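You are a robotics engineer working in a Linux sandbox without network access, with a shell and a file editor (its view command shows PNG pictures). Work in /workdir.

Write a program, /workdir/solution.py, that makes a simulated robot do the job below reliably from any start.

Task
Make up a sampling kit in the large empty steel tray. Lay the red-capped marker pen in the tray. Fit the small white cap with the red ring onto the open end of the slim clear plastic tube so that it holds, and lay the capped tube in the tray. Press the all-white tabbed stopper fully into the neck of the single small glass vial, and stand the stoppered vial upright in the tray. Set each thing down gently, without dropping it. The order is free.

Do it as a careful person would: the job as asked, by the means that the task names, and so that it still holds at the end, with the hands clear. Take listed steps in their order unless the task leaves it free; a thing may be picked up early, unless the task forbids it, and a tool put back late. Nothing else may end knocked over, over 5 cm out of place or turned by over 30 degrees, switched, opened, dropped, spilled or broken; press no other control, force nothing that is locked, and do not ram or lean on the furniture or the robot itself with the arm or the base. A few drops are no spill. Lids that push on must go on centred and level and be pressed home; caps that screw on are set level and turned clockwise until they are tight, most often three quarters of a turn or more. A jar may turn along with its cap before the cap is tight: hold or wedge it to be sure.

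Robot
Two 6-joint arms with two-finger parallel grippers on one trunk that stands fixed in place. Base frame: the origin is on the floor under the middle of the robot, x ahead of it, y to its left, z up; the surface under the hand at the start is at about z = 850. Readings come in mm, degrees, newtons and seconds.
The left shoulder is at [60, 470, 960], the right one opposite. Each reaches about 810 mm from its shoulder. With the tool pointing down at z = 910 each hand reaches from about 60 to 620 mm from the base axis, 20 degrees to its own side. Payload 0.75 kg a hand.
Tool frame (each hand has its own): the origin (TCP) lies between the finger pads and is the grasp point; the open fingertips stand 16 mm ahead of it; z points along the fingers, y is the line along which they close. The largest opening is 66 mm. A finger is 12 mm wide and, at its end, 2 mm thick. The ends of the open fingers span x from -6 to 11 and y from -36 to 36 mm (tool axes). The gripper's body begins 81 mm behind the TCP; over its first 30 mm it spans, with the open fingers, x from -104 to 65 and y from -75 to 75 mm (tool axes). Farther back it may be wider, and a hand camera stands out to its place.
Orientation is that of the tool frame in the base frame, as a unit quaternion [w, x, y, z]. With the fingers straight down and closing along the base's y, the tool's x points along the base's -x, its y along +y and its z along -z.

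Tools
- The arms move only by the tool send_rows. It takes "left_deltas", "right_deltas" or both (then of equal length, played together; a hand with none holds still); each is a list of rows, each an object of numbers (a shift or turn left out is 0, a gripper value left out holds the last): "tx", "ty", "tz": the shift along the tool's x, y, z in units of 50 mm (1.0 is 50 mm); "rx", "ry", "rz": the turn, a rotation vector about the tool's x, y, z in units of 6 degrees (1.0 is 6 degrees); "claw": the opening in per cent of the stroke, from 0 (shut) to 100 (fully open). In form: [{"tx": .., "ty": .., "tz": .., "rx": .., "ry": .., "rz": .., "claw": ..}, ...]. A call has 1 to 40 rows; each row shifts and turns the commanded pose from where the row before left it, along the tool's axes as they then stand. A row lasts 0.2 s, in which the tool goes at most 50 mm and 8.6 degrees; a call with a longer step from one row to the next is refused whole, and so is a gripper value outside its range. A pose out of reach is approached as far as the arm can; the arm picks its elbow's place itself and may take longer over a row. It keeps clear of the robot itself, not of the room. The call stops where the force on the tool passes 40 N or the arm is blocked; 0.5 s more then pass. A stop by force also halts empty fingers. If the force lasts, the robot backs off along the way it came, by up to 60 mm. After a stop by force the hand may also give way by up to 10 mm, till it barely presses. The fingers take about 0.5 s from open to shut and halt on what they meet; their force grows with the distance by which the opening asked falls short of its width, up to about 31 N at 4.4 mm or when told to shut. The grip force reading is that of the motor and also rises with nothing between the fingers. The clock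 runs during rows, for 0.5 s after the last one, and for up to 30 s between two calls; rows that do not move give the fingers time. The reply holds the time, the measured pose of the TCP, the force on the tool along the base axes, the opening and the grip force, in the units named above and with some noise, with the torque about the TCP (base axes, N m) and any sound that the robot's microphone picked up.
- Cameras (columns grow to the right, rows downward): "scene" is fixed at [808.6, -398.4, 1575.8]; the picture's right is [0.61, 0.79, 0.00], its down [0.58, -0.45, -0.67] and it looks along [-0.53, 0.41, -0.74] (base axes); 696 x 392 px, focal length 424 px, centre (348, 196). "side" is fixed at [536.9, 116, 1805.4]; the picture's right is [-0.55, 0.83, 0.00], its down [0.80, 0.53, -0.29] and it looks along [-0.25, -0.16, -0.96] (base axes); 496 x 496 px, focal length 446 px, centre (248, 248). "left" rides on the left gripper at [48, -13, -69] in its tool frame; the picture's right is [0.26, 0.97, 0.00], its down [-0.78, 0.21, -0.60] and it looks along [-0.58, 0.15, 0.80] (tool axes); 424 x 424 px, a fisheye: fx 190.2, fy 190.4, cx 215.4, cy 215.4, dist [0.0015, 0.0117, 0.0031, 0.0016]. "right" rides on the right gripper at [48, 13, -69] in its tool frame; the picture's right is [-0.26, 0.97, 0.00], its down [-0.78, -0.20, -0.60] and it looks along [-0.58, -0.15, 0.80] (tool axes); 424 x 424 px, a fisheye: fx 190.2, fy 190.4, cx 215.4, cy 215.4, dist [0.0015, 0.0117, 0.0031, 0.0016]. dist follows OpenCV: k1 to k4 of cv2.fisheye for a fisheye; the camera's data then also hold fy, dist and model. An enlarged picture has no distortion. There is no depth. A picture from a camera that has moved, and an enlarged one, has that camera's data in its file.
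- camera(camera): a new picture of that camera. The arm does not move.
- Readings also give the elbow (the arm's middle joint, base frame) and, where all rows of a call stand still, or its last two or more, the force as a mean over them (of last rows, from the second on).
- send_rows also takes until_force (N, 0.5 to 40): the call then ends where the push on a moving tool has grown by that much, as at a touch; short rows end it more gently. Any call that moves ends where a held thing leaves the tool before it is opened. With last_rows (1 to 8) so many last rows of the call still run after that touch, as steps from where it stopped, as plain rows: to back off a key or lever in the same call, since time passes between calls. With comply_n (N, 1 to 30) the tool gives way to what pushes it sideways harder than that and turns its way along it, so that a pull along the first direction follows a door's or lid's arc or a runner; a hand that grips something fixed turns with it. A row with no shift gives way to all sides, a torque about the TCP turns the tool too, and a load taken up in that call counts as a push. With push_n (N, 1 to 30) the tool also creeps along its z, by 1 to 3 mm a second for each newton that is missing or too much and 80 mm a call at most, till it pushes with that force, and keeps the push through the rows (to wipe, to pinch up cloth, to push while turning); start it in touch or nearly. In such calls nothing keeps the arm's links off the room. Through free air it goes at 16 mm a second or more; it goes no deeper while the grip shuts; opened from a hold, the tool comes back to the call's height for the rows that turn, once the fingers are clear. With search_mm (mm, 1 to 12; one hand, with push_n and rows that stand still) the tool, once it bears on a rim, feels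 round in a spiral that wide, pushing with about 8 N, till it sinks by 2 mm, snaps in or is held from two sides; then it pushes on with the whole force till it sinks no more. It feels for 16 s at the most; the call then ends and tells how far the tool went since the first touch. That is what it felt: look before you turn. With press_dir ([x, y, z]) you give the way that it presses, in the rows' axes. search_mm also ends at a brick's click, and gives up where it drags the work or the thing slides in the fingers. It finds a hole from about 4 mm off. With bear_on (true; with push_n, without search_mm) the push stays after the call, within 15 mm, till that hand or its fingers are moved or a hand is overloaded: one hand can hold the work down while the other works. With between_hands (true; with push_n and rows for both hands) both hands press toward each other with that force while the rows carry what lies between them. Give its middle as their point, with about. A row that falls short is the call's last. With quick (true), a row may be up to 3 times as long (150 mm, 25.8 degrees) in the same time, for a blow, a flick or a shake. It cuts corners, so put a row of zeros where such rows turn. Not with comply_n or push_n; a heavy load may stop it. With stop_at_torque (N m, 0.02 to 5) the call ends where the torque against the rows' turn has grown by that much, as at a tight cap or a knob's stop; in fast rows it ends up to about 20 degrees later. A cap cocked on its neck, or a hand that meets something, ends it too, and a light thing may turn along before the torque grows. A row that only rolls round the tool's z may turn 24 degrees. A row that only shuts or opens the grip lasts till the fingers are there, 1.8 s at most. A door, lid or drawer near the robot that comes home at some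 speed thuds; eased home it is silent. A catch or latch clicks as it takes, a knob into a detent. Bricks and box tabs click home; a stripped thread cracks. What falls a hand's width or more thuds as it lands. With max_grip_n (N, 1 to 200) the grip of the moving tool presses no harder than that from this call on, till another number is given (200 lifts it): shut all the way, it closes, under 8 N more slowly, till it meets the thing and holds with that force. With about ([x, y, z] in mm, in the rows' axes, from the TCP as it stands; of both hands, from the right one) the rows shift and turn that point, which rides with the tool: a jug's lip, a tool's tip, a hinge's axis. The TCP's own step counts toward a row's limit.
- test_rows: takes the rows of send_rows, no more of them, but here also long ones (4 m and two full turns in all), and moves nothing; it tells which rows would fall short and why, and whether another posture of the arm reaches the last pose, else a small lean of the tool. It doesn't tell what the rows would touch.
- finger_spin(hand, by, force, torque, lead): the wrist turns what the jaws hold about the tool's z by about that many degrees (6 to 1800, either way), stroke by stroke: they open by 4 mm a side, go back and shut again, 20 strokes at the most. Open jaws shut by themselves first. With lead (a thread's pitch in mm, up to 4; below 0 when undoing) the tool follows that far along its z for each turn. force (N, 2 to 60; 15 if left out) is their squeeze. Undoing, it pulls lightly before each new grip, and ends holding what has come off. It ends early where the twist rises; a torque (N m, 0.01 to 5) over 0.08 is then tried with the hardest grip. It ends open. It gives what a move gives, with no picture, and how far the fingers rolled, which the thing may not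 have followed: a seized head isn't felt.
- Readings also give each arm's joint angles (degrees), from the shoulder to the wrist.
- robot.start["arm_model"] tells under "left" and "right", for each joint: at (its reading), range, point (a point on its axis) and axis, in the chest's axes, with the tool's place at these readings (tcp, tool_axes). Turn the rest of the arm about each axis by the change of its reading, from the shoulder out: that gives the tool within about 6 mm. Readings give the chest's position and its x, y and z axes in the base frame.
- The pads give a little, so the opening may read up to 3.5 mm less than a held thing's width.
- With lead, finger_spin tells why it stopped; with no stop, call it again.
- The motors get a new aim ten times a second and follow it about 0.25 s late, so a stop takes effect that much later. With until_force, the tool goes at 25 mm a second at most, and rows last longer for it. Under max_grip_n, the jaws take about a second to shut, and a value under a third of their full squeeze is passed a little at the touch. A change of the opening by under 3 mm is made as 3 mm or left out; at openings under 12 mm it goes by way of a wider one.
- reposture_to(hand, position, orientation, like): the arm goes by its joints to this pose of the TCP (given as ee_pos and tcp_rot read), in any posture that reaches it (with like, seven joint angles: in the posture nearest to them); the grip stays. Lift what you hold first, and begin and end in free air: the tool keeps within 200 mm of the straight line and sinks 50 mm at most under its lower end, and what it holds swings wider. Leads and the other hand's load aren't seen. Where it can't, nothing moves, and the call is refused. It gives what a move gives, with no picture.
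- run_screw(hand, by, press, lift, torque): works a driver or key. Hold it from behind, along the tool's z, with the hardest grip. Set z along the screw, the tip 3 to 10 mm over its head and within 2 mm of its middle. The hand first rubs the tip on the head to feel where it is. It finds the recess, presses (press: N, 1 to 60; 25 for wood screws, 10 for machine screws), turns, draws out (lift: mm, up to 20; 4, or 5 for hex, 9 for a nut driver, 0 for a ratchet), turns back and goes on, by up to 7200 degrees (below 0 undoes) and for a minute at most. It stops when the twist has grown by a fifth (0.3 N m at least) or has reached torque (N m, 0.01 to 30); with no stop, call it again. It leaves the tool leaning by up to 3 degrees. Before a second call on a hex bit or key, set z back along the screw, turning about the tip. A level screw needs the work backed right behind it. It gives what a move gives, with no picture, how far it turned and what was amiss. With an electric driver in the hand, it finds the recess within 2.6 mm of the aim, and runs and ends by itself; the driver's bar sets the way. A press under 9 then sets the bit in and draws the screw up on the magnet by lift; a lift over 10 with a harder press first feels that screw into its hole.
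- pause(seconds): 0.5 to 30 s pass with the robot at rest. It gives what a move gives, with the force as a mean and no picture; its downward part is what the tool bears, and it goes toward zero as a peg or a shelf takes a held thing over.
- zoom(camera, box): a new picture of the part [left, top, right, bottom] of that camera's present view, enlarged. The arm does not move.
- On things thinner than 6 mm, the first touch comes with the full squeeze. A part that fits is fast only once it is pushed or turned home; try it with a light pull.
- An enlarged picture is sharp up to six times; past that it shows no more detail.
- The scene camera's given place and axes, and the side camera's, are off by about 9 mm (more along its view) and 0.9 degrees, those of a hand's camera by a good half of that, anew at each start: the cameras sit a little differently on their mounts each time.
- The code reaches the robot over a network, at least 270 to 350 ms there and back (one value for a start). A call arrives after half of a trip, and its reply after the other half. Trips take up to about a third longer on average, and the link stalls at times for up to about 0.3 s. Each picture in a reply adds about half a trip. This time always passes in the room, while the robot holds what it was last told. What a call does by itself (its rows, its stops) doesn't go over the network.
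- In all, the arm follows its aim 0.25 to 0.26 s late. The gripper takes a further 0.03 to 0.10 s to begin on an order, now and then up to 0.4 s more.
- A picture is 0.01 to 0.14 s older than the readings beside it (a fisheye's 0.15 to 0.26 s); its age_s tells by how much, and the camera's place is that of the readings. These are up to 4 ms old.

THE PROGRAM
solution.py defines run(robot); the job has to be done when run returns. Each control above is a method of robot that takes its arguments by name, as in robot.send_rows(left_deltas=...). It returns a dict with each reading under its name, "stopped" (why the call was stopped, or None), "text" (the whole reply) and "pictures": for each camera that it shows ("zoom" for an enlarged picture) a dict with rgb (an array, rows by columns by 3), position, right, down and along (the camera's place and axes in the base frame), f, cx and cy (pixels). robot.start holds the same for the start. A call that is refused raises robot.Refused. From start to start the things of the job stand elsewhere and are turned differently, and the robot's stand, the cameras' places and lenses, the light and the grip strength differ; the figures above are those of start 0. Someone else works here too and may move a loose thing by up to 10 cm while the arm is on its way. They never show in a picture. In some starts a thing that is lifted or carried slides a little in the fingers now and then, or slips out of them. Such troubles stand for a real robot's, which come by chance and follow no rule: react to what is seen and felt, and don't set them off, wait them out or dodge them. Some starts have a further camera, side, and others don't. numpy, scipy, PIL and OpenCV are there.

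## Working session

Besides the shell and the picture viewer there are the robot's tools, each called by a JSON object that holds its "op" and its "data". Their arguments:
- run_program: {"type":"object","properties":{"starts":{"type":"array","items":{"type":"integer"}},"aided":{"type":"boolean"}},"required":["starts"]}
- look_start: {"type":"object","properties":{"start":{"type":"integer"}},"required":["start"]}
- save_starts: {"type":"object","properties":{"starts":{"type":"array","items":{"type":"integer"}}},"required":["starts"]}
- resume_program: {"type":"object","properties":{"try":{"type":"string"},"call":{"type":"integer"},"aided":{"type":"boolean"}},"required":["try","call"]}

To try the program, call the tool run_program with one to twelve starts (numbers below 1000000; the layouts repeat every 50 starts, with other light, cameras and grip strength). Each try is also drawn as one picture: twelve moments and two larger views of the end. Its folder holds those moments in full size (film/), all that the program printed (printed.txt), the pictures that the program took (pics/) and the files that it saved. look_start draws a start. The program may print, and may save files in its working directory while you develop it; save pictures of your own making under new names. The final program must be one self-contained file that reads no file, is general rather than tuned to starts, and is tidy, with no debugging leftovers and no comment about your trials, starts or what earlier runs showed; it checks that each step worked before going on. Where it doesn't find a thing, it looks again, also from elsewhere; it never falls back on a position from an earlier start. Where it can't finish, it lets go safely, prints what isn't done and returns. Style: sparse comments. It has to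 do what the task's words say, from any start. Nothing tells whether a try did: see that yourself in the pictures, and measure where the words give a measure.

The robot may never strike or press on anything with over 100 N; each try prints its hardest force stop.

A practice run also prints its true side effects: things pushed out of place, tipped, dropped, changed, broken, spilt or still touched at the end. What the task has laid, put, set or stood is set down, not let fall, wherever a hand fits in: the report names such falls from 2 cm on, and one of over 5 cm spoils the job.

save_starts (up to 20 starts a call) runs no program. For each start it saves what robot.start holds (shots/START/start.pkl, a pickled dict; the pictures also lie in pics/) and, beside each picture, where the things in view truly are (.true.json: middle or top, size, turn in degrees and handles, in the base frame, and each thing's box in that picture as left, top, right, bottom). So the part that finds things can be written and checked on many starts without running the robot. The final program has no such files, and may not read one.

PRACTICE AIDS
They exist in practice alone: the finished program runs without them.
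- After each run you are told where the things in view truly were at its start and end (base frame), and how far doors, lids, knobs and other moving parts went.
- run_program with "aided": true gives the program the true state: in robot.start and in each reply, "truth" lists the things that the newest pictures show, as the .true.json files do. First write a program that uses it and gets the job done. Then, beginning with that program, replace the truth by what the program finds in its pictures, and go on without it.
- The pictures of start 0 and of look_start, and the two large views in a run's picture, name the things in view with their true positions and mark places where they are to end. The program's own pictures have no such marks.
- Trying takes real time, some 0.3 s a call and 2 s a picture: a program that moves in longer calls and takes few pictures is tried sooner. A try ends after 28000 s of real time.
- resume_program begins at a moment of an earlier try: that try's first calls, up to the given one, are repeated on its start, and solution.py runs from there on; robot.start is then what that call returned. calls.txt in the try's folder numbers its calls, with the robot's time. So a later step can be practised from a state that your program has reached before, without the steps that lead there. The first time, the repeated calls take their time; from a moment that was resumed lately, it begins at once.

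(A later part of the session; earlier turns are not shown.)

```bash
cd /workdir; python3 tools/d.py 035_start16 035_start2[1236] | cut -c1-200
```

```text
== 035_start16
#4 t2 fingers right 0.73 [-3.41 -1.83 1.66]
#54 t204 cal True 14 max 3.5
#91 t310 ['lay the marker in th #95 t323 look l marker (10) 0.40 moved [29.6 23.4 2.9] err [-27.8 3.6 1.9] tilt 90.0/0
#95 t323 TROUBLE the marker is not where it was
#171 t491 ['cap the tube'] #195 t551 meeting left [293.04 -62.86 954. ] tilt 74 cam down [ -86. 57. 59. 77. 78. -112.] [60. 34. 62. 0. 83. 16.]
#245 sink r 6 left -0.8 n 16
#255 t678 SOUND snap
#263 sink r 22 left 3.7 n 18
#267 t703 ['lay the tube in the  #335 t850 ['put the stopper in t #373 sink r 6 left 0.0 n 20
#376 t928 JOINED vial True
#376 t928 ['press the stopper ho #410 sink r 12 left 6.6 n 26
#411 t998 ['stand the vial in th #450 t1072 [] #468 t1114 end; cpu 149
== 035_start21
#3 t2 fingers left 0.72 [ 4.67 -1.89 0.65]
#49 t182 cal True 14 max 2.9
#83 t290 ['lay the marker in th #124 t377 ['cap the tube'] #149 t440 meeting left [323.36 -81.63 954. ] tilt 75 cam down [ -82. 56. 60. 81. 68. -112.] [53. 34. 62. 5. 85. 16.]
#203 sink r 6 left 2.0 n 16
#217 t581 SOUND snap
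#232 sink r 22 left -0.4 n 29
#236 t618 ['lay the tube in the  #304 t761 ['put the stopper in t #344 sink r 6 left 0.0 n 20
#347 t846 JOINED vial True
#347 t846 ['press the stopper ho #379 sink r 12 left 5.3 n 24
#380 t908 ['stand the vial in th #427 t998 [] #446 t1054 end; cpu 134
== 035_start22
#4 t2 fingers right 0.66 [-5.07 0.91 2.98]
#51 t188 cal True 14 max 1.7
#74 t267 look r vial (48) 0.37 moved [-45.3 -24.1 -0. ] err [-46.4 60.7 0.4] tilt 0.3/0
#75 t267 look r vial (rec:.38:.41) 0.38 moved [-0.1 -0.3 0.2] err [-46.4 60.4 0.6] tilt 0.3/0
#78 t275 look r vial (48) 0.34 moved [-8.8 3.7 0.3] err [-20.2 85.9 -9.7] tilt 89.9/0
#79 t275 look r vial (rec:.30:.25) 0.30 moved [ 0.3 6.4 -0.5] err [-19.9 92.3 -10.2] tilt 90.1/0
#82 t285 look r vial (48) 0.34 moved [-34.9 -21. 2.4] err [114.8 -42.8 2.8] tilt 0.0/0
#83 t285 look r vial (rec:.31:.33) 0.31 moved [-0.3 -0.1 1.3] err [114.5 -42.9 4.1] tilt 0.0/0
#86 t293 look r vial (48) 0.45 moved [-49.9 43.6 0.1] err [-43.6 97.8 -9.9] tilt 90.0/0
#87 t293 look r vial (rec:.41:.37) 0.41 moved [ 0.4 -0.6 0.9] err [-43.2 97.2 -9. ] tilt 90.0/0
#92 t310 look l vial (48) 0.35 moved [121.2 -38.7 1.9] err [487.1 360.9 2.3] tilt 0.2/0
#93 t310 look l vial (rec:.25:.25) 0.25 moved [ 8.7 -1.5 -1.6] err [495.7 359.4 0.7] tilt 0.1/0
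#96 t319 look l vial (48) 0.45 moved [-30. -24.1 -0. ] err [-14.5 590.4 -10. ] tilt 90.6/0
#97 t319 look l vial (rec:.37:.39) 0.37 moved [ 0.1 -0. 0.7] err [-14.4 590.4 -9.3] tilt 90.0/0
#119 t383 ['lay the marker in th #198 t562 ['cap the tube'] #221 t616 meeting left [313.9 -78.27 954. ] tilt 74 cam down [-48. 55. 64. -81. 68. 113.] [57. 34. 63. -0. 84. 46.]
#269 sink r 6 left 0.1 n 16
#280 t736 SOUND snap
#296 sink r 22 left -0.6 n 27
#300 t775 ['lay the tube in the  #367 t930 ['put the stopper in t #402 sink r 6 left 0.3 n 17
#405 t1000 JOINED vial True
#405 t1000 ['press the stopper ho #428 sink r 12 left 6.4 n 16
#429 t1045 ['stand the vial in th #463 t1113 [] #481 t1156 end; cpu 185
== 035_start23
#51 t197 cal True 14 max 1.8
#74 t278 look r vial (48) 0.14 moved [ 0.2 1.2 -0.6] err [18.1 75.4 -0.2] tilt 0.1/0
#75 t278 look r vial (rec:.12:.14) 0.12 moved [-0.5 0. -0. ] err [17.6 75.4 -0.2] tilt 0.3/0
#81 t296 look l vial (48) 0.32 moved [-0.5 0.2 1.3] err [219.1 483.4 -8.7] tilt 90.0/0
#82 t296 look l vial (rec:.30:.27) 0.30 moved [21.2 14.5 -3.9] err [240.3 498. -12.7] tilt 90.1/0
#87 t314 look r vial (48) 0.43 moved [-52.8 -52.7 -0.4] err [-193.9 28.9 0. ] tilt 0.5/0
#88 t314 look r vial (rec:.33:.38) 0.33 moved [-0.2 -0.4 -1.4] err [-194.1 28.6 -1.3] tilt 0.1/0
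#92 t324 look r vial (48) 0.28 moved [21.2 11.9 0.2] err [198.8 -10.3 -9.8] tilt 90.0/0
#93 t324 look r vial (rec:.21:.23) 0.21 moved [ 0.7 0.4 -1.3] err [199.4 -9.9 -11.1] tilt 90.1/0
#98 t341 look l vial (48) 0.39 moved [64.9 26.1 -0.1] err [ 48.7 405.9 0.3] tilt 0.1/0
#99 t341 look l vial (rec:.26:.23) 0.26 moved [-0.3 -0.1 -0.1] err [ 48.4 405.8 0.2] tilt 0.2/0
#104 t356 look r vial (48) 0.47 moved [ 62.8 -40.9 0.3] err [41.2 5.4 -9.7] tilt 90.1/0
#105 t356 look r vial (rec:.34:.28) 0.34 moved [-4.9 3.9 -1.6] err [ 36.4 9.3 -11.2] tilt 90.0/0
#127 t425 ['lay the marker in th #170 t514 ['cap the tube'] #194 t575 meeting left [309.97 -90.91 954. ] tilt 74 cam down [ -84. 56. 61. 81. 67. -115.] [57. 31. 67. -3. 83. 26.]
#244 sink r 6 left -0.3 n 17
#255 t703 SOUND snap
#266 sink r 22 left 3.7 n 22
#270 t733 ['lay the tube in the  #302 t806 ['put the stopper in t #342 sink r 6 left 0.3 n 19
#345 t895 JOINED vial True
#345 t895 ['press the stopper ho #375 sink r 12 left 5.8 n 20
#376 t952 ['stand the vial in th #455 t1107 [] #477 t1167 end; cpu 171
== 035_start26
#46 t153 cal True 14 max 4.4
#80 t263 ['lay the marker in th #122 t358 ['cap the tube'] #146 t423 meeting left [297.52 -59.81 954. ] tilt 75 cam down [-46. 55. 63. -79. 74. 116.] [ 59. 35. 61. 3. 83. -38.]
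#199 sink r 6 left -0.3 n 15
#209 t550 SOUND snap
#218 t567 STOP stopped in row 4 (right hand): the force on the tool passed its limit at 40 N (the readings are from after the stop); the commanded pose is now the measured one
#218 t567 TROUBLE the right arm pushed too hard
#221 t572 SOUND pop
#315 t779 meeting left [309.78 -76.33 954. ] tilt 74 cam down [-46. 57. 59. -80. 71. 114.] [ 56. 33. 64. 4. 82. -44.]
#370 t892 SOUND snap
#371 sink r 6 left -0.2 n 23
#393 sink r 22 left 5.7 n 22
#397 t945 ['lay the tube in the  #431 t1014 ['put the stopper in t #470 sink r 6 left -0.1 n 18
#473 t1101 JOINED vial True
#473 t1101 ['press the stopper ho #499 sink r 12 left 5.2 n 18
#500 t1153 ['stand the vial in th #582 t1317 [] #600 t1360 end; cpu 159
```

```bash
cd /workdir; wc -l src/*; cat src/40_arm*
```

```text
   71 src/10_geometry.py
  290 src/20_vision.py
  105 src/30_shapes.py
  231 src/40_arm.py
   99 src/50_calibration.py
  141 src/60_things.py
  273 src/70_handling.py
  210 src/80_job.py
 1420 total


# The arms. The hand's frame has the tool's axes and lies midway between the fingertips.

STROKE = 66.0


class Chain:
    """An arm's joints: azimuth, lean of the upper arm, elbow, forearm roll, wrist pitch and wrist roll."""
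    LOW = np.array([-150, -60, 35, -150, 16, -165])
    HIGH = np.array([150, 76, 155, 150, 118, 165])
    STIFFNESS = np.array([1.2, 3.7, 4.5, 1.0, 1.5, 0.3])

    def __init__(self, start, side):
        model = start['arm_model'][side]
        points = np.array([model['point'][k] for k in (1, 3, 5)] + [model['tcp']]) + start['chest position']
        self.shoulder = points[0]
        self.upper, self.fore, self.hand = np.linalg.norm(np.diff(points, axis=0), axis=1)

    def links(self, q):
        """Axes and far end of the upper arm, the forearm and the hand."""
        upper = Rotation.from_euler('ZY', q[..., :2], degrees=True).as_matrix()
        fore = upper @ turn(q[..., 2:3] * [0, 1, 0])
        hand = fore @ Rotation.from_euler('ZYZ', q[..., 3:], degrees=True).as_matrix()
        elbow = self.shoulder + self.upper * upper[..., 2]
        wrist = elbow + self.fore * fore[..., 2]
        return (upper, elbow), (fore, wrist), (hand, wrist + self.hand * hand[..., 2])

    def forward(self, q):
        return pose(*self.links(q)[2][::-1])

    def solve(self, place):
        x, y, z = np.moveaxis(place[..., :3, 3] - self.hand * place[..., :3, 2] - self.shoulder, -1, 0)
        cosine = (x * x + y * y + z * z - self.upper ** 2 - self.fore ** 2) / (2 * self.upper * self.fore)
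        bend, azimuth = np.arccos(np.clip(cosine, -1, 0.9)), np.arctan2(y, x)
        lean = np.arctan2(np.hypot(x, y), z) - np.arctan2(np.sin(bend), self.upper / self.fore + np.cos(bend))
        fore = Rotation.from_euler('ZY', np.stack([azimuth, lean + bend], -1)).as_matrix()
        m = np.swapaxes(fore, -1, -2) @ place[..., :3, :3]
        return np.degrees(np.stack([azimuth, lean, bend, np.arctan2(m[..., 1, 2], m[..., 0, 2]),
                                    np.arccos(np.clip(m[..., 2, 2], -1, 1)),
                                    np.arctan2(m[..., 2, 1], -m[..., 2, 0])], -1))

    def allows(self, q, margin=0):
        return np.all((q > self.LOW + margin) & (q < self.HIGH - margin), -1)

    def play(self, q):
        """By how much each joint's command leads it at rest, and by how much more when it moves."""
        radius = np.linalg.norm((self.links(q)[1][1] - self.shoulder)[:2])
        return (np.array([0, (240 - radius) / 260, 0, 0, 0, 0]),
                np.array([0.11, np.interp(radius, [270, 440], [0.78, 1.08]), 0.33, 0.1, 0.1, 0.1]))


class Trouble(Exception):
    pass


class Arm:
    # How far the true joints (degrees), fingertips (mm) and camera axes (degrees) may be from those read.
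    DOUBT = np.array([2.5, 2.5, 2.5, 4, 3, 4, 1.5, 1.5, 1.5, 0.6, 0.6, 0.6])

    def __init__(self, robot, side, things):
        self.robot, self.side, self.things = robot, side, things
        self.chain, self.lens = Chain(robot.start, side), robot.start['pictures'][side]
        self.errors, self.load, self.held, self.beside, self.heard = np.zeros(12), None, None, np.zeros((1, 4)), ''
        self.note(robot.start)
        self.mount = inverse(self.hand) @ given_place(self.lens)

    def note(self, reply):
        axes = Rotation.from_quat(np.roll(reply[self.side + '_tcp_rot'], -1)).as_matrix()
        self.joints = self.chain.solve(pose(reply[self.side + '_ee_pos'], axes))
        self.width = reply[self.side + '_width']
        self.heard += str(reply.get('heard', ''))
        self.force = np.array(reply.get(self.side + '_mean force', reply[self.side + '_force']))

    @staticmethod
    def tips(errors):
        return pose(errors[6:9] + [2.8, 0, 15], turn(errors[9:]))

    def hand_at(self, joints, errors=None):
        errors = self.errors if errors is None else errors
        return self.chain.forward(joints + errors[:6]) @ self.tips(errors)

    def joints_for(self, hand):
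        return self.chain.solve(hand @ inverse(self.tips(self.errors))) - self.errors[:6]

    @property
    def hand(self):
        return self.hand_at(self.joints)

    def send(self, rows, **options):
        for first in range(0, len(rows), 40):
            reply = self.robot.send_rows(**{self.side + '_deltas': rows[first:first + 40]}, **options)
            self.note(reply)
            if reply['stopped']:
                break
        return reply

    def rows(self, aims):
        """Rows through these joint angles, starting at the first, with long steps divided."""
        aims = np.array(aims)
        while True:
            places = self.chain.forward(aims)
            steps = inverse(places[:-1]) @ places[1:]
            shifts, turns = steps[:, :3, 3] / 50, turn_of(steps[:, :3, :3]) / 6
            long = np.flatnonzero((np.linalg.norm(shifts, axis=1) > 0.85) | (np.linalg.norm(turns, axis=1) > 1.35))
            if not len(long):
                return [dict(zip(('tx', 'ty', 'tz', 'rx', 'ry', 'rz'), row))
                        for row in np.hstack([shifts, turns]).tolist()]
            aims = np.insert(aims, long + 1, (aims[long] + aims[long + 1]) / 2, 0)

    def follow(self, path):
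        """Leads each joint by its friction's play, then eases off so that the next move starts from slack."""
        aims = [self.joints + self.chain.play(self.joints)[0]]
        for before, q in zip([self.joints, *path], path):
            sag, play = self.chain.play(q)
            aims.append(q + sag + play * np.clip((q - before) / 0.1, -1, 1))
        reply = self.send(self.rows(aims + aims[-1:] * 3 + [q + sag]))
        if reply['stopped']:
            raise Trouble(f'the {self.side} arm stopped: {reply["stopped"]}')

    def straight(self, goal, step):
        start = self.hand
        shift, rotation = goal[:3, 3] - start[:3, 3], turn_of(goal[:3, :3] @ start[:3, :3].T)
        count = int(max(np.linalg.norm(shift) / step, np.linalg.norm(rotation) / 4)) + 1
        share = np.arange(1, count + 1)[:, None] / count
        return self.joints_for(pose(start[:3, 3] + share * shift, turn(share * rotation) @ start[:3, :3]))

    def reach(self, goal, within=None, step=15):
        for _ in range(4):
            self.follow(self.straight(goal, step))
            if within is None or np.linalg.norm(self.hand[:3, 3] - goal[:3, 3]) < within:
                break

    def sink(self, point, goal, force):
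        """Lowers a point of the hand to the goal, or till it pushes with this force. Gives the height left.

        The shoulder does the lowering. The joints with little friction keep the point over the goal, and each
        joint is led by as much as it would yield to the push.
        """
        aim = base = self.joints + self.chain.play(self.joints)[0]
        bend, free, last = self.joints[2], None, apply(self.hand, point)
        for _ in range(50):
            here = apply(self.hand, point)
            slopes = ((self.hand_at(self.joints + 0.1 * np.eye(6)) @ [*point, 1])[:, :3] - here) / 0.1
            yields = -np.degrees(slopes[:, 2]) / 1000 / self.chain.STIFFNESS
            lead = (aim - self.joints - sum(self.chain.play(self.joints)))[1] / yields[1]
            if here[2] < last[2] - 0.8 and (free is None or lead < free + 3):
                free = max(lead, -2)
            push, miss, last = max(lead - (free or 0), 0), goal - here, here
            record('sink',side=self.side,miss=miss,push=push,force=self.force,lead=lead)
            if miss[2] > -0.3 or push > force or self.force[2] > 31:
                break
            drop = min(-miss[2], np.interp(np.linalg.norm(miss[:2]), [0.7, 1.5], [1.5, 0.6])) / -slopes[1, 2]
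            change = np.array([0, drop, 0.3 * (bend - self.joints[2]), 0, 0, 0])
            change[[0, 3, 4]] = np.linalg.pinv(slopes[[0, 3, 4], :2].T) @ (
                0.4 * miss[:2] - (push < 3 and lead > -5) * drop * slopes[1, :2])
            base = base + change
            before, aim = aim, base + push * yields * [1, 0, 1, 1, 1, 1]
            if self.send(self.rows([before, aim]) + [{'rz': 0.25}, {'rz': -0.25}, {}, {}])['stopped']:
                raise Trouble(f'the {self.side} arm pushed too hard')
        left = apply(self.hand, point)[2] - goal[2]
        self.send(self.rows(np.linspace(aim, self.joints + self.chain.play(self.joints)[0], 3)))
        return left

    def obstacles(self, *spared):
        return np.vstack([self.beside] + [thing.balls for thing in self.things
                                          if thing.place is not None and thing not in spared])

    def effort(self, hands, width, *spared):
        """How awkward each pose of the hand is; infinite where it is out of reach or would touch something."""
        cost = np.full(hands.shape[:-2], np.inf)
        good = hands[..., 2, 2] < -0.1
        good[good] = self.chain.allows(self.joints_for(hands[good]), 5) if good.any() else []
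        if not good.any():
            return cost
        hands = hands[good]
        q, balls = self.joints_for(hands), placed(hands, hand_balls(width))
        gaps = [648 - balls[..., 0] + (BENCH + 130 - balls[..., 2]).clip(0), 3 * (balls[..., 2] - BENCH - balls[..., 3])]
        gaps += [np.linalg.norm(balls[..., :3] - ball[:3], axis=-1) - balls[..., 3] - ball[3] for ball in self.beside]
        for thing in self.things:
            if thing.place is not None and thing not in spared:
                gaps.append(thing.shape.distance(apply(inverse(thing.place), balls[..., :3])) - balls[..., 3])
        gap = (np.min(gaps, 0) - 8 * (balls[..., 3] > 1)).min(1)
        terms = [np.degrees(np.arccos(np.clip(-hands[:, 2, 2], -1, 1))) / 40, (62 - q[:, 2]).clip(0) / 15,
                 (35 - q[:, 4]).clip(0) / 15, q[:, 3] / 150, q[:, 5] / 250, (11 - gap).clip(0) / 4]
        free = (gap > 3) & self.chain.allows(self.joints_for(shifted(hands @ along(-45), 20 * UP)))
        cost[good] = np.where(free, np.sum(np.square(terms), 0), np.inf)
        return cost

    def travel(self, goal, level=65, descend=True):
        """Up, across by the joints and down, with hand and load this high over the bench and clear of things."""
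        end = self.joints_for(goal)
        hands = self.hand_at(np.linspace(self.joints, end, int(abs(end - self.joints).max() / 3.5) + 2))
        balls, others = hand_balls(self.width), self.obstacles()
        if self.load:
            balls = np.vstack([balls, placed(self.held, self.load.shape.balls)])
        balls = placed(hands, balls)[:, :, None]
        near = np.linalg.norm(balls[..., :2] - others[:, :2], axis=-1) < balls[..., 3] + others[:, 3] + 30
        floor = np.maximum(near * (others[:, 2] + others[:, 3] + 14), BENCH + level)
        lift = maximum_filter1d((floor - balls[..., 2] + balls[..., 3]).max((1, 2)).clip(0), 3)
        hands = shifted(hands, np.outer(lift, UP))
        if lift[0] > 3:
            self.reach(hands[0], step=20)
        self.follow(self.joints_for(hands[1:]))
        if descend and lift[-1] > 3:
            self.reach(goal)

    def park(self):
        """Out of the other arm's way: high when empty, low over the bench with a load."""
        y = 0.85 * self.chain.shoulder[1]
        goal = pose([330, min(y, 280), BENCH + 30] if self.load else [270, y, BENCH + 220], DOWN)
        if np.linalg.norm(self.hand[:2, 3] - goal[:2, 3]) > 30 or self.hand[2, 3] < goal[2, 3] - 30:
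            self.travel(goal, 30 if self.load else 100, descend=False)

    def open(self, width, **options):
        return self.send([{'claw': 100 * width / STROKE}] * 3, **options)

    def view(self, point=None, radius=None):
        """The hand camera's whole picture, or an enlarged one of this ball."""
        if point is None:
            picture = self.robot.camera(camera=self.side)['pictures'][self.side]
        else:
            picture = enlarged(self.robot, self.side, self.lens, self.hand @ self.mount, point, radius)
        back, eye, width, load, held = inverse(self.hand), self.mount[:3, 3], self.width, self.load, self.held

        def hides(points):
            points = apply(back, points)
            return behind_fingers(points, eye, width) | (
                load is not None and load.shape.hides(apply(inverse(held), points), apply(inverse(held), eye), 0.5))

        return View(picture, self.hand @ self.mount, hides)
```

```bash
cd /workdir; cat src/80_job*
```

```text
# The job.

NUDGES = (0, 0), (1.1, 0), (-1.1, 0), (0, 1.1), (0, -1.1), (2, 0), (-2, 0)


def near_mouth(holds):
    """Favours a level hand on the standing tube, close under its mouth."""
    return ((holds[:, 2, 3] + 23) / 8) ** 2 + ((holds[:, 2, 2] + 0.26) / 0.13) ** 2 - 3


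def from_above(holds):
    return ((1 + holds[:, 2, 2]) / 0.1) ** 2


class Job(Bench):
    def stowed(self, thing):
        return (thing.set_down and thing.place is not None and self.over_tray(thing, thing.place, 0)
                and abs(thing.place[2, 2] - thing.rests[0][2, 2]) < 0.2)

    def stow(self, thing):
        places, costs = self.tray_places(thing)
        if thing is self.marker and not self.stowed(self.tube):
            extra = self.hindrance(thing, places, self.tube)
            costs += extra - extra.min()
        self.put(*self.fetch(thing, (places, costs), self.arms))

    def entries(self, arm, hand, host, mouth, depth):
        """Tries again and again to bring the part this deep into the host's mouth, and yields each time that it is in."""
        def over(height):
            axes = (hand @ arm.held)[:3, :3]
            return pose(apply(host.place, mouth * UP) + height * UP,
                        turn_between(axes[:, 2], host.place[:3, 2]) @ axes) @ inverse(arm.held)

        arm.travel(over(25), 30)
        for nudge in NUDGES:
            for height, doubt in ((22, 10), (7, 4)):
                arm.reach(over(height), within=2.5, step=5)
                self.see_held(arm)
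                self.confirm(arm, host, doubt)
            aim = apply(host.place, (mouth - depth) * UP) + yawed(heading(arm.hand[:3, 0])) @ [*nudge, 0]
            if arm.sink(arm.held[:3, 3], aim, 6) < 3:
                yield
            arm.reach(shifted(arm.hand, 12 * UP), step=4)
        raise Trouble(f'the {arm.load.name} does not go in')

    def access(self, arm, part, places, seat):
        """How awkward it is for the arm to fit the part to a host at each place."""
        hands = places[:, None, None] @ SPINS[:, None] @ along(seat) @ part.grips
        return (arm.effort(hands, part.width + GAP, part, self.tube, self.vial) + from_above(part.grips)).min((1, 2))

    def stands(self, fitter):
        places, costs = self.bench_places(self.tube, resting(0, 0, -104))
        return places, costs + self.access(fitter, self.cap, places, CAP_SEAT)

    def meeting(self, holder, fitter):
        """Where to stand the tube, and the poses of both hands there."""
        places, costs = self.stands(fitter)
        stands = (places[:, None] @ SPINS).reshape(-1, 4, 4)
        costs = holder.effort(stands @ inverse(holder.held), self.tube.width) + costs.repeat(len(SPINS))
        options = []
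        for k in costs.argsort()[:60]:
            hold, hands = stands[k] @ inverse(holder.held), stands[k] @ along(CAP_SEAT) @ SPINS @ inverse(fitter.held)
            fitter.beside = placed(hold, hand_balls(self.tube.width))
            efforts = fitter.effort(hands, self.cap.width + GAP)
            options.append((costs[k] + efforts.min(), stands[k], hold, hands[efforts.argmin()]))
        cost, *poses = min(options, key=lambda option: option[0])
        if not np.isfinite(cost):
            raise Trouble('the hands cannot meet')
        return poses

    def cap_tube(self):
        """One hand stands the tube on its tip, the other presses the cap in till it snaps."""
        cap, tube = self.cap, self.tube
        roles = []
        for holder, fitter in (self.arms, self.arms[::-1]):
            places, costs = self.stands(fitter)
            seats = places @ along(CAP_SEAT), costs
            cost = self.plan(tube, (places, costs), [holder], near_mouth)[0] + self.plan(cap, seats, [fitter], from_above)[0]
            roles.append((cost, holder, fitter, seats))
        _, holder, fitter, seats = min(roles, key=lambda role: role[0])
        self.fetch(tube, self.stands(fitter), [holder], near_mouth, wait=True)
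        self.fetch(cap, seats, [fitter], from_above)
        self.fetch(tube, self.stands(fitter), [holder], near_mouth)
        stand, hold, hand = self.meeting(holder, fitter)
        holder.travel(shifted(hold, 30 * UP), 30)
        self.lower(holder, stand)
        mouth = Thing('mouth', [MOUTH])
        mouth.place = holder.hand @ holder.held
        fitter.beside = np.vstack([placed(holder.hand, hand_balls(tube.width)), placed(mouth.place, TUBE.balls)])
        fitter.heard = ''
        for _ in self.entries(fitter, hand, mouth, 0, 6.5):
            fitter.sink(fitter.held[:3, 3], apply(mouth.place, (CAP_SEAT - 6) * UP), 22)
            if 'snap' in fitter.heard:
                break
        tube.joined = True
        self.release(fitter)
        self.part_hands()

    def vial_at_hand(self, limit):
        """The arm that gets at the vial's neck best. The vial is moved if even that is more awkward than the limit."""
        def access(places):
            return np.array([self.access(arm, self.stopper, places, STOPPER_SEAT) for arm in self.arms])

        vial = self.vial
        if not vial.upright or access(vial.place[None]).min() > limit:
            places, costs = self.bench_places(vial, vial.rests[0])
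            self.put(*self.fetch(vial, (places, costs + 3 * access(places).min(0)), self.arms))
        return self.arms[access(vial.place[None]).argmin()]

    def stopper_vial(self):
        vial, stopper = self.vial, self.stopper
        self.vial_at_hand(1)
        arm, hand = self.fetch(stopper, (vial.place[None] @ along(LIP + 20), np.zeros(1)), self.arms, from_above)
        next(self.entries(arm, hand, vial, LIP, 9.5))
        self.release(arm)
        view = arm.view(vial.middle, vial.shape.radius + 8)
        if not (vial.recognise(view, SEEN) and vial.joined):
            stopper.place = find_askew(view, vial.place)
            raise Trouble('the stopper is not in the neck')

    def press_stopper(self):
        """With a fingertip on either side of the tab."""
        def handiest(hands):
            return hands[arm.effort(hands, 11, vial).argmin()]

        vial, arm = self.vial, self.vial_at_hand(2.5)
        self.clear_for(arm)
        hand = handiest(vial.place @ along(LIP) @ SPINS @ pose(axes=DOWN))
        for _ in range(3):
            arm.open(vial.width + GAP)
            for _ in range(2):
                arm.travel(shifted(hand, 28 * UP))
                seat = find_tab(self.confirm(arm, vial, 8), vial.place @ along(STOPPER_SEAT))
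                hand = handiest(seat @ pose([-1, 0, 13.7], yawed([0, 180]) @ DOWN))
            arm.open(11)
            arm.reach(shifted(hand, 10 * UP), within=1.5, step=5)
            proud = arm.sink(np.zeros(3), hand[:3, 3] - 6 * UP, 12) - 6
            arm.reach(shifted(arm.hand, 30 * UP), step=6)
            if abs(proud) < 2.5:
                vial.pressed = True
                return
        raise Trouble('the stopper is not home')

    def part_hands(self):
        max(self.arms, key=lambda arm: arm.hand[2, 3]).park()
        for arm in self.arms:
            arm.beside = np.zeros((1, 4))

    def empty_hands(self):
        """Sets down what is still held, well away from the rest."""
        for arm in self.arms:
            arm.send([{}] * 2)
            if arm.load and arm.width < arm.load.width - 6:
                arm.load = None
        if any(arm.load for arm in self.arms):
            self.part_hands()
        for arm in self.arms:
            if arm.load:
                self.put(*self.fetch(arm.load, self.bench_places(arm.load, arm.load.rests[0], (-340, 250), 130), [arm]))

    def let_go(self):
        """Lowers what is still held till it touches, and opens the fingers."""
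        for arm in self.arms:
            if arm.load:
                arm.park()
                lowest = placed(arm.hand @ arm.held, arm.load.shape.balls) @ [0, 0, 1, -1]
                arm.reach(shifted(arm.hand, (BENCH + 10 - lowest.min()) * UP))
                if arm.sink(np.zeros(3), arm.hand[:3, 3] - 40 * UP, 5) > 1:
                    self.release(arm)

    def left_to_do(self):
        marker, tube, vial = self.marker, self.tube, self.vial
        steps = [('lay the marker in the tray', self.stowed(marker), lambda: self.stow(marker)),
                 ('cap the tube', tube.joined, self.cap_tube),
                 ('lay the tube in the tray', self.stowed(tube), lambda: self.stow(tube)),
                 ('put the stopper in the vial', vial.joined, self.stopper_vial),
                 ('press the stopper home', vial.pressed, self.press_stopper),
                 ('stand the vial in the tray', self.stowed(vial), lambda: self.stow(vial))]
        return {name: action for name, done, action in steps if not done}

    def work(self):
        self.empty_hands()
        if not self.calibrated:
            self.calibrate()
        self.survey()
        for _ in range(12):
            if not (steps := self.left_to_do()):
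                return [arm.park() for arm in self.arms]
            next(iter(steps.values()))()
            if not self.left_to_do():
                self.survey()
        raise Trouble('the steps do not hold')


def run(robot):
    job = Job(robot)
    for _ in range(8):
        try:
            job.work()
            return print('The kit is made up.')
        except (Trouble, robot.Refused) as trouble:
            print(f'Starting over: {trouble}.')
            say('TROUBLE',trouble)
    try:
        job.let_go()
    except (Trouble, robot.Refused) as trouble:
        print(f'Could not let go: {trouble}.')
    print('Not done:', '; '.join(job.left_to_do()) or 'the last check')
```

```bash
cd /workdir; cat src/70_handling*
```

```text
# Finding, taking and setting down.

GAP = 13  # By so much the fingers open wider than a thing.
FRONT = 290  # Nothing is set down nearer to the robot, for the bench's edge.


class Bench:
    def __init__(self, robot):
        self.robot, self.things, self.calibrated, self.last_overview = robot, things_of_the_job(), False, None
        self.tray, self.marker, self.cap, self.vial, self.stopper, self.tube = self.things
        self.arms = self.left, self.right = [Arm(robot, side, self.things) for side in ('left', 'right')]

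    def overview(self, camera):
        for arm in self.arms:
            arm.park()
        self.last_overview = View(mosaic(self.robot, camera, REGION))
        return self.last_overview

    def calibrate(self):
        for arm in self.arms:
            if not learn_fingers(arm):
                arm.travel(shifted(arm.hand, [0, 60 * np.sign(arm.chain.shoulder[1]), 0]))
                if not learn_fingers(arm):
                    raise Trouble(f'the {arm.side} camera does not show the fingers')
        calibration = Calibration(self.arms, self.tray.candidates(self.overview('scene'), self.tray.rests, ())[0])
        if not calibration.run():
            raise Trouble('the looks at the tray do not agree')
        self.tray.place, self.calibrated = calibration.tray_at(calibration.errors), True

    def lost(self):
        parts = [self.cap] * self.tube.joined + [self.stopper] * self.vial.joined
        return [thing for thing in self.things if thing.place is None and thing not in parts]

    def survey(self):
        """Has a close look at every thing, and searches for those that are not where they were."""
        self.last_overview = None
        for thing in self.things:
            if thing.place is not None and not self.inspect(thing, SEEN):
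                thing.place = None
        while lost := self.lost():
            self.search(lost[0])

    def wide_views(self):
        if self.last_overview:
            yield self.last_overview
        for camera in ('scene', 'side'):
            if camera in self.robot.start['pictures']:
                yield self.overview(camera)
        for x, y in grid([280, 430], [-230, -70, 70, 230]):
            arm = self.arms[int(y < 0)]
            hands = pose([x, y, BENCH + 130]) @ SPINS[:, None] @ grips([0], (15, 30), 0)
            costs = arm.effort(hands, STROKE)
            self.clear_for(arm)
            arm.travel(hands.reshape(-1, 4, 4)[costs.argmin()])
            yield arm.view()

    def leads(self, thing):
        """Places where the thing may be, from one view after another."""
        rests = [rest for rest in thing.rests if rest[2, 3] < BENCH + 40]
        for view in self.wide_views():
            taken = [ball for other in self.things if other.place is not None
                     for ball in placed(other.locate(view, 12, 36)[1], other.shape.balls)]
            for places in zip(*(thing.candidates(view, [rest], taken) for rest in rests)):
                yield from places

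    def search(self, thing):
        thing.set_down = thing.pressed = False
        for needed in (FOUND, SEEN):
            for thing.place in self.leads(thing):
                if self.inspect(thing, needed):
                    return
                thing.place = None
        raise Trouble(f'the {thing.name} is not to be seen')

    def look(self, arm, thing, doubt, needed):
        """The view in which the thing was found again, if it was."""
        if thing is self.tray:
            score, place = thing.locate(view := arm.view(), doubt, 96)
        else:
            score, place = thing.locate(view := arm.view(thing.middle, thing.shape.radius + doubt), doubt)
        if score > needed:
            thing.settle(place)
            return view

    def confirm(self, arm, thing, doubt):
        before, view = thing.middle, self.look(arm, thing, doubt, GLIMPSED if thing.shape in (MOUTH, TRAY) else SEEN)
        if not view or np.linalg.norm(thing.middle - before) > doubt + 15:
            raise Trouble(f'the {thing.name} is not where it was')
        return view

    def clear_for(self, arm):
        for other in self.arms:
            if other is not arm:
                other.park()

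    def inspect(self, thing, needed):
        """Whether a close look finds the thing near its place."""
        radius, central = thing.shape.radius, abs(thing.grips[:, 2, 3] - thing.shape.middle[2]) < 15
        hands = (thing.place @ SPINS[:, None] @ thing.grips[central] @ along(-50 - radius / 2)).reshape(-1, 4, 4)
        costs = np.array([arm.effort(hands, STROKE, thing) + self.blocked(thing, (hands @ arm.mount)[:, :3, 3]) / 4
                          for arm in self.arms])
        if not np.isfinite(costs.min()):
            return False
        side, best = np.unravel_index(costs.argmin(), costs.shape)
        arm = self.arms[side]
        self.clear_for(arm)
        arm.travel(hands[best])
        arm.open(STROKE)
        if thing is self.tray:
            return bool(self.look(arm, thing, 12, needed))
        thing.settle(thing.locate(arm.view(thing.middle, radius + 48), 12, 48, arm.obstacles(thing))[1])
        view = arm.view(thing.middle, radius + 6)
        if not thing.recognise(view, needed) or self.room(thing, thing.balls) < -9:
            return False
        if thing is self.stopper:
            thing.place = find_tab(view, thing.place)
        return True

    def room(self, thing, balls):
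        """How far each set of balls is from all but this thing."""
        gaps = [other.shape.distance(apply(inverse(other.place), balls[..., :3])) - balls[..., 3]
                for other in self.things if other is not thing and other.place is not None]
        return np.min(gaps, (0, -1)) if gaps else np.inf

    def blocked(self, thing, eyes):
        """How deep other things reach into the line of sight from each eye."""
        rays = np.pad(unit(eyes[:, None] - thing.balls[:, :3]), ((0, 0), (0, 0), (0, 1)))
        return np.max([-self.room(thing, thing.balls + step * rays) for step in range(10, 70, 10)], 0).clip(0)

    def places(self, thing, rest, frame, low, high, wish=16, count=20000):
        """Free resting places at random in a box of a frame, with their cost for lack of the wished room."""
        spots = RANDOM.uniform(low, high, (count, 2))
        places = frame @ pose(np.pad(spots, ((0, 0), (0, 1))), yawed(RANDOM.uniform(0, 360, count))) @ rest
        room = self.room(thing, placed(places, thing.shape.balls))
        return places[room > 5], 7 * (1 - room[room > 5] / wish).clip(0) ** 2

    def over_tray(self, thing, places, margin):
        centres = apply(inverse(self.tray.place), placed(places, thing.shape.balls)[..., :3])
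        return np.all(abs(centres[..., :2]) < np.add([98, 58], margin), (-1, -2))

    def tray_places(self, thing):
        frame = pose([*self.tray.place[:2, 3], 1], yawed(heading(self.tray.place[:3, 0])))
        places, costs = self.places(thing, thing.rests[0], frame, [-85, -45], [85, 45])
        askew = places[:, :3, 2] @ frame[:3, 1]
        return places[abs(askew) < 0.3][:220], (costs + (askew / 0.4) ** 2)[abs(askew) < 0.3][:220]

    def hindrance(self, thing, places, other):
        """For each place of the thing, how awkward it will be to lay the other in the tray beside it."""
        spots, costs = self.tray_places(other)
        hands, balls = spots[:, None, None] @ SPINS[:, None] @ other.grips, placed(spots, other.shapes[-1].balls)
        costs += np.min([arm.effort(hands, other.width + GAP, other).min((1, 2)) for arm in self.arms], 0)
        gaps = np.array([thing.shape.distance(apply(back, balls[..., :3])) - balls[..., 3] for back in inverse(places)])
        return (costs + ((22 - gaps.min(2)).clip(0) / 5) ** 2).min(1).clip(0, 50)

    def bench_places(self, thing, rest, sides=(-140, 140), wish=16):
        places, costs = self.places(thing, rest, np.eye(4), [FRONT, sides[0]], [430, sides[1]], wish, 4000)
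        good = ~self.over_tray(thing, places, 5) & (placed(places, thing.shape.balls)[..., 0].min(-1) > FRONT)
        return places[good][:80], costs[good][:80]

    def plan(self, thing, goals, arms, strain=None, toll=1):
        """The cost, the arm, its grip unless it holds the thing, its next stop, and whether this stop is a goal.

        Where no good grip leads to a goal, the thing is set down on the way and taken anew, for a toll.
        """
        holder = next((arm for arm in self.arms if arm.load is thing), None)
        holds = thing.grips if holder is None else np.concatenate([thing.grips, [inverse(holder.held)]])
        off_middle = ((holds[:, 2, 3] - thing.shape.middle[2]) / 70) ** 2

        def efforts(arm, places, costs, spins=SPINS, strains=off_middle):
            hands = places[:, None, None] @ spins[:, None] @ holds
            return arm.effort(hands, thing.width + GAP, thing) + costs[:, None, None] + strains, hands

        def options(stops, direct):
            for arm, (costs, hands) in stops.items():
                if holder is None:
                    spins = thing.spins if thing.upright else SPINS
                    taking = efforts(arm, thing.grounded(thing.place)[None], np.zeros(1), spins)[0][0]
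                    spin, k = np.unravel_index((taking + costs.min((0, 1))).argmin(), taking.shape)
                    cost, grip = taking[spin, k], spins[spin] @ holds[k]
                else:
                    cost, grip, k = 0 if arm is holder else np.inf, None, -1
                stop = np.unravel_index(costs[..., k].argmin(), costs.shape[:2])
                yield cost + costs[(*stop, k)], arm, grip, hands[(*stop, k)], direct

        ends = {arm: efforts(arm, *goals, strains=strain(holds) if strain else off_middle) for arm in arms}
        best = min(options(ends, True), key=lambda option: option[0])
        for rest in thing.rests[:2]:
            if best[0] > (3 + toll if rest is thing.rests[0] else 1000):
                spots = self.bench_places(thing, rest)
                relays = {arm: efforts(arm, *spots) for arm in self.arms if arm.load in (None, thing)}
                onward = np.min([(relays[arm][0] + ends[arm][0].min((0, 1))).min((1, 2)) for arm in arms], 0) + toll
                relays = {arm: (costs + onward[:, None, None], hands) for arm, (costs, hands) in relays.items()}
                best = min(best, *options(relays, False), key=lambda option: option[0])
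        return best

    def see_held(self, arm):
        """Finds how the load lies between the fingers, also where it has slid."""
        thing, shape = arm.load, arm.load.shape
        if arm.width < thing.width - 6:
            raise Trouble(f'the {thing.name} is not in the hand')
        picture = arm.view(apply(arm.hand @ arm.held, shape.middle), shape.radius + 8).data
        view = View(picture, arm.mount, lambda points: behind_fingers(points, arm.mount[:3, 3], thing.width))

        def match(held, reach, expected=None):
            guesses = [spun(shifted(held, [x, 0, z]), turn([0, pitch, 0]), np.array([0, 0, -4]))
                       for x, z, pitch in grid(*(np.arange(-n, n + 1, step) for n, step in zip(reach, (4, 3, 3))))]
            found = sweep(view, shape, guesses, 6, 0.5 + shape.radius / 120, level=False)
            return best_fit(view, shape, [held, *(place for _, place in found[:12])], [2, 1, 2, 2, 2.5, 2],
                            expected=expected)

        near, far = match(arm.held, (4, 3, 12), arm.held), match(arm.held, (16, 9, 36))
        shown = len(outline(view, shape, far[1])[0]) / len(outline(view, shape, arm.held)[0])
        score, held = far if far[0] * min(shown + 0.2, 1) > max(near[0] + 0.1, FOUND) else near
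        if score > max(support(view, shape, arm.held) + 0.02, 0.35):
            arm.held = held

    def take(self, arm, thing, grip):
        self.clear_for(arm)
        arm.open(thing.width + GAP)
        arm.travel(thing.place @ grip @ along(-45), 55)
        self.confirm(arm, thing, 10)
        arm.reach(thing.place @ grip @ along(-22), within=2.5)
        self.confirm(arm, thing, 5)
        arm.reach(thing.place @ grip, within=1.5, step=8)
        arm.open(0)
        held = inverse(arm.hand) @ thing.place
        arm.load, arm.held = thing, shifted(held, [0, -apply(held, grip[2, 3] * UP)[1], 0])
        thing.place, thing.set_down = None, False
        arm.reach(shifted(arm.hand, 14 * UP), step=7)
        self.see_held(arm)

    def release(self, arm):
        arm.open(arm.load.width + GAP)
        arm.load = None
        arm.reach(arm.hand @ along(-45), step=10)

    def lower(self, arm, place):
        """Brings the load, which hangs over this place, down till it touches."""
        middle = arm.load.shape.middle
        self.see_held(arm)
        arm.reach(shifted(place @ inverse(arm.held), 7 * UP), within=2.5)
        if not 1 < arm.sink(apply(arm.held, middle), apply(place, middle) - 12 * UP, 5) < 18:
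            raise Trouble(f'the {arm.load.name} did not touch down where it should')

    def put(self, arm, hand):
        thing, place = arm.load, hand @ arm.held
        self.clear_for(arm)
        arm.travel(shifted(hand, 30 * UP), 30)
        if self.over_tray(thing, place, 0):
            in_tray = inverse(self.tray.place) @ place
            self.confirm(arm, self.tray, 6)
            place[:2, 3] = (self.tray.place @ in_tray)[:2, 3]
        self.lower(arm, place)
        thing.settle(arm.hand @ arm.held)
        thing.set_down = True
        self.release(arm)
        self.confirm(arm, thing, 12)

    def fetch(self, thing, goals, arms, strain=None, wait=False):
        """Gets the thing into a hand that can bring it to a goal, or with wait only to where one can take it."""
        for toll in (1, 1, 3, 3, 9, 9, 27, 27):
            cost, arm, grip, stop, direct = self.plan(thing, goals, arms, strain, toll)
            if not np.isfinite(cost):
                break
            if direct and (grip is None or wait):
                return arm, stop
            if grip is None:
                self.put(arm, stop)
            else:
                self.take(arm, thing, grip)
        raise Trouble(f'no way to move the {thing.name}')
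```

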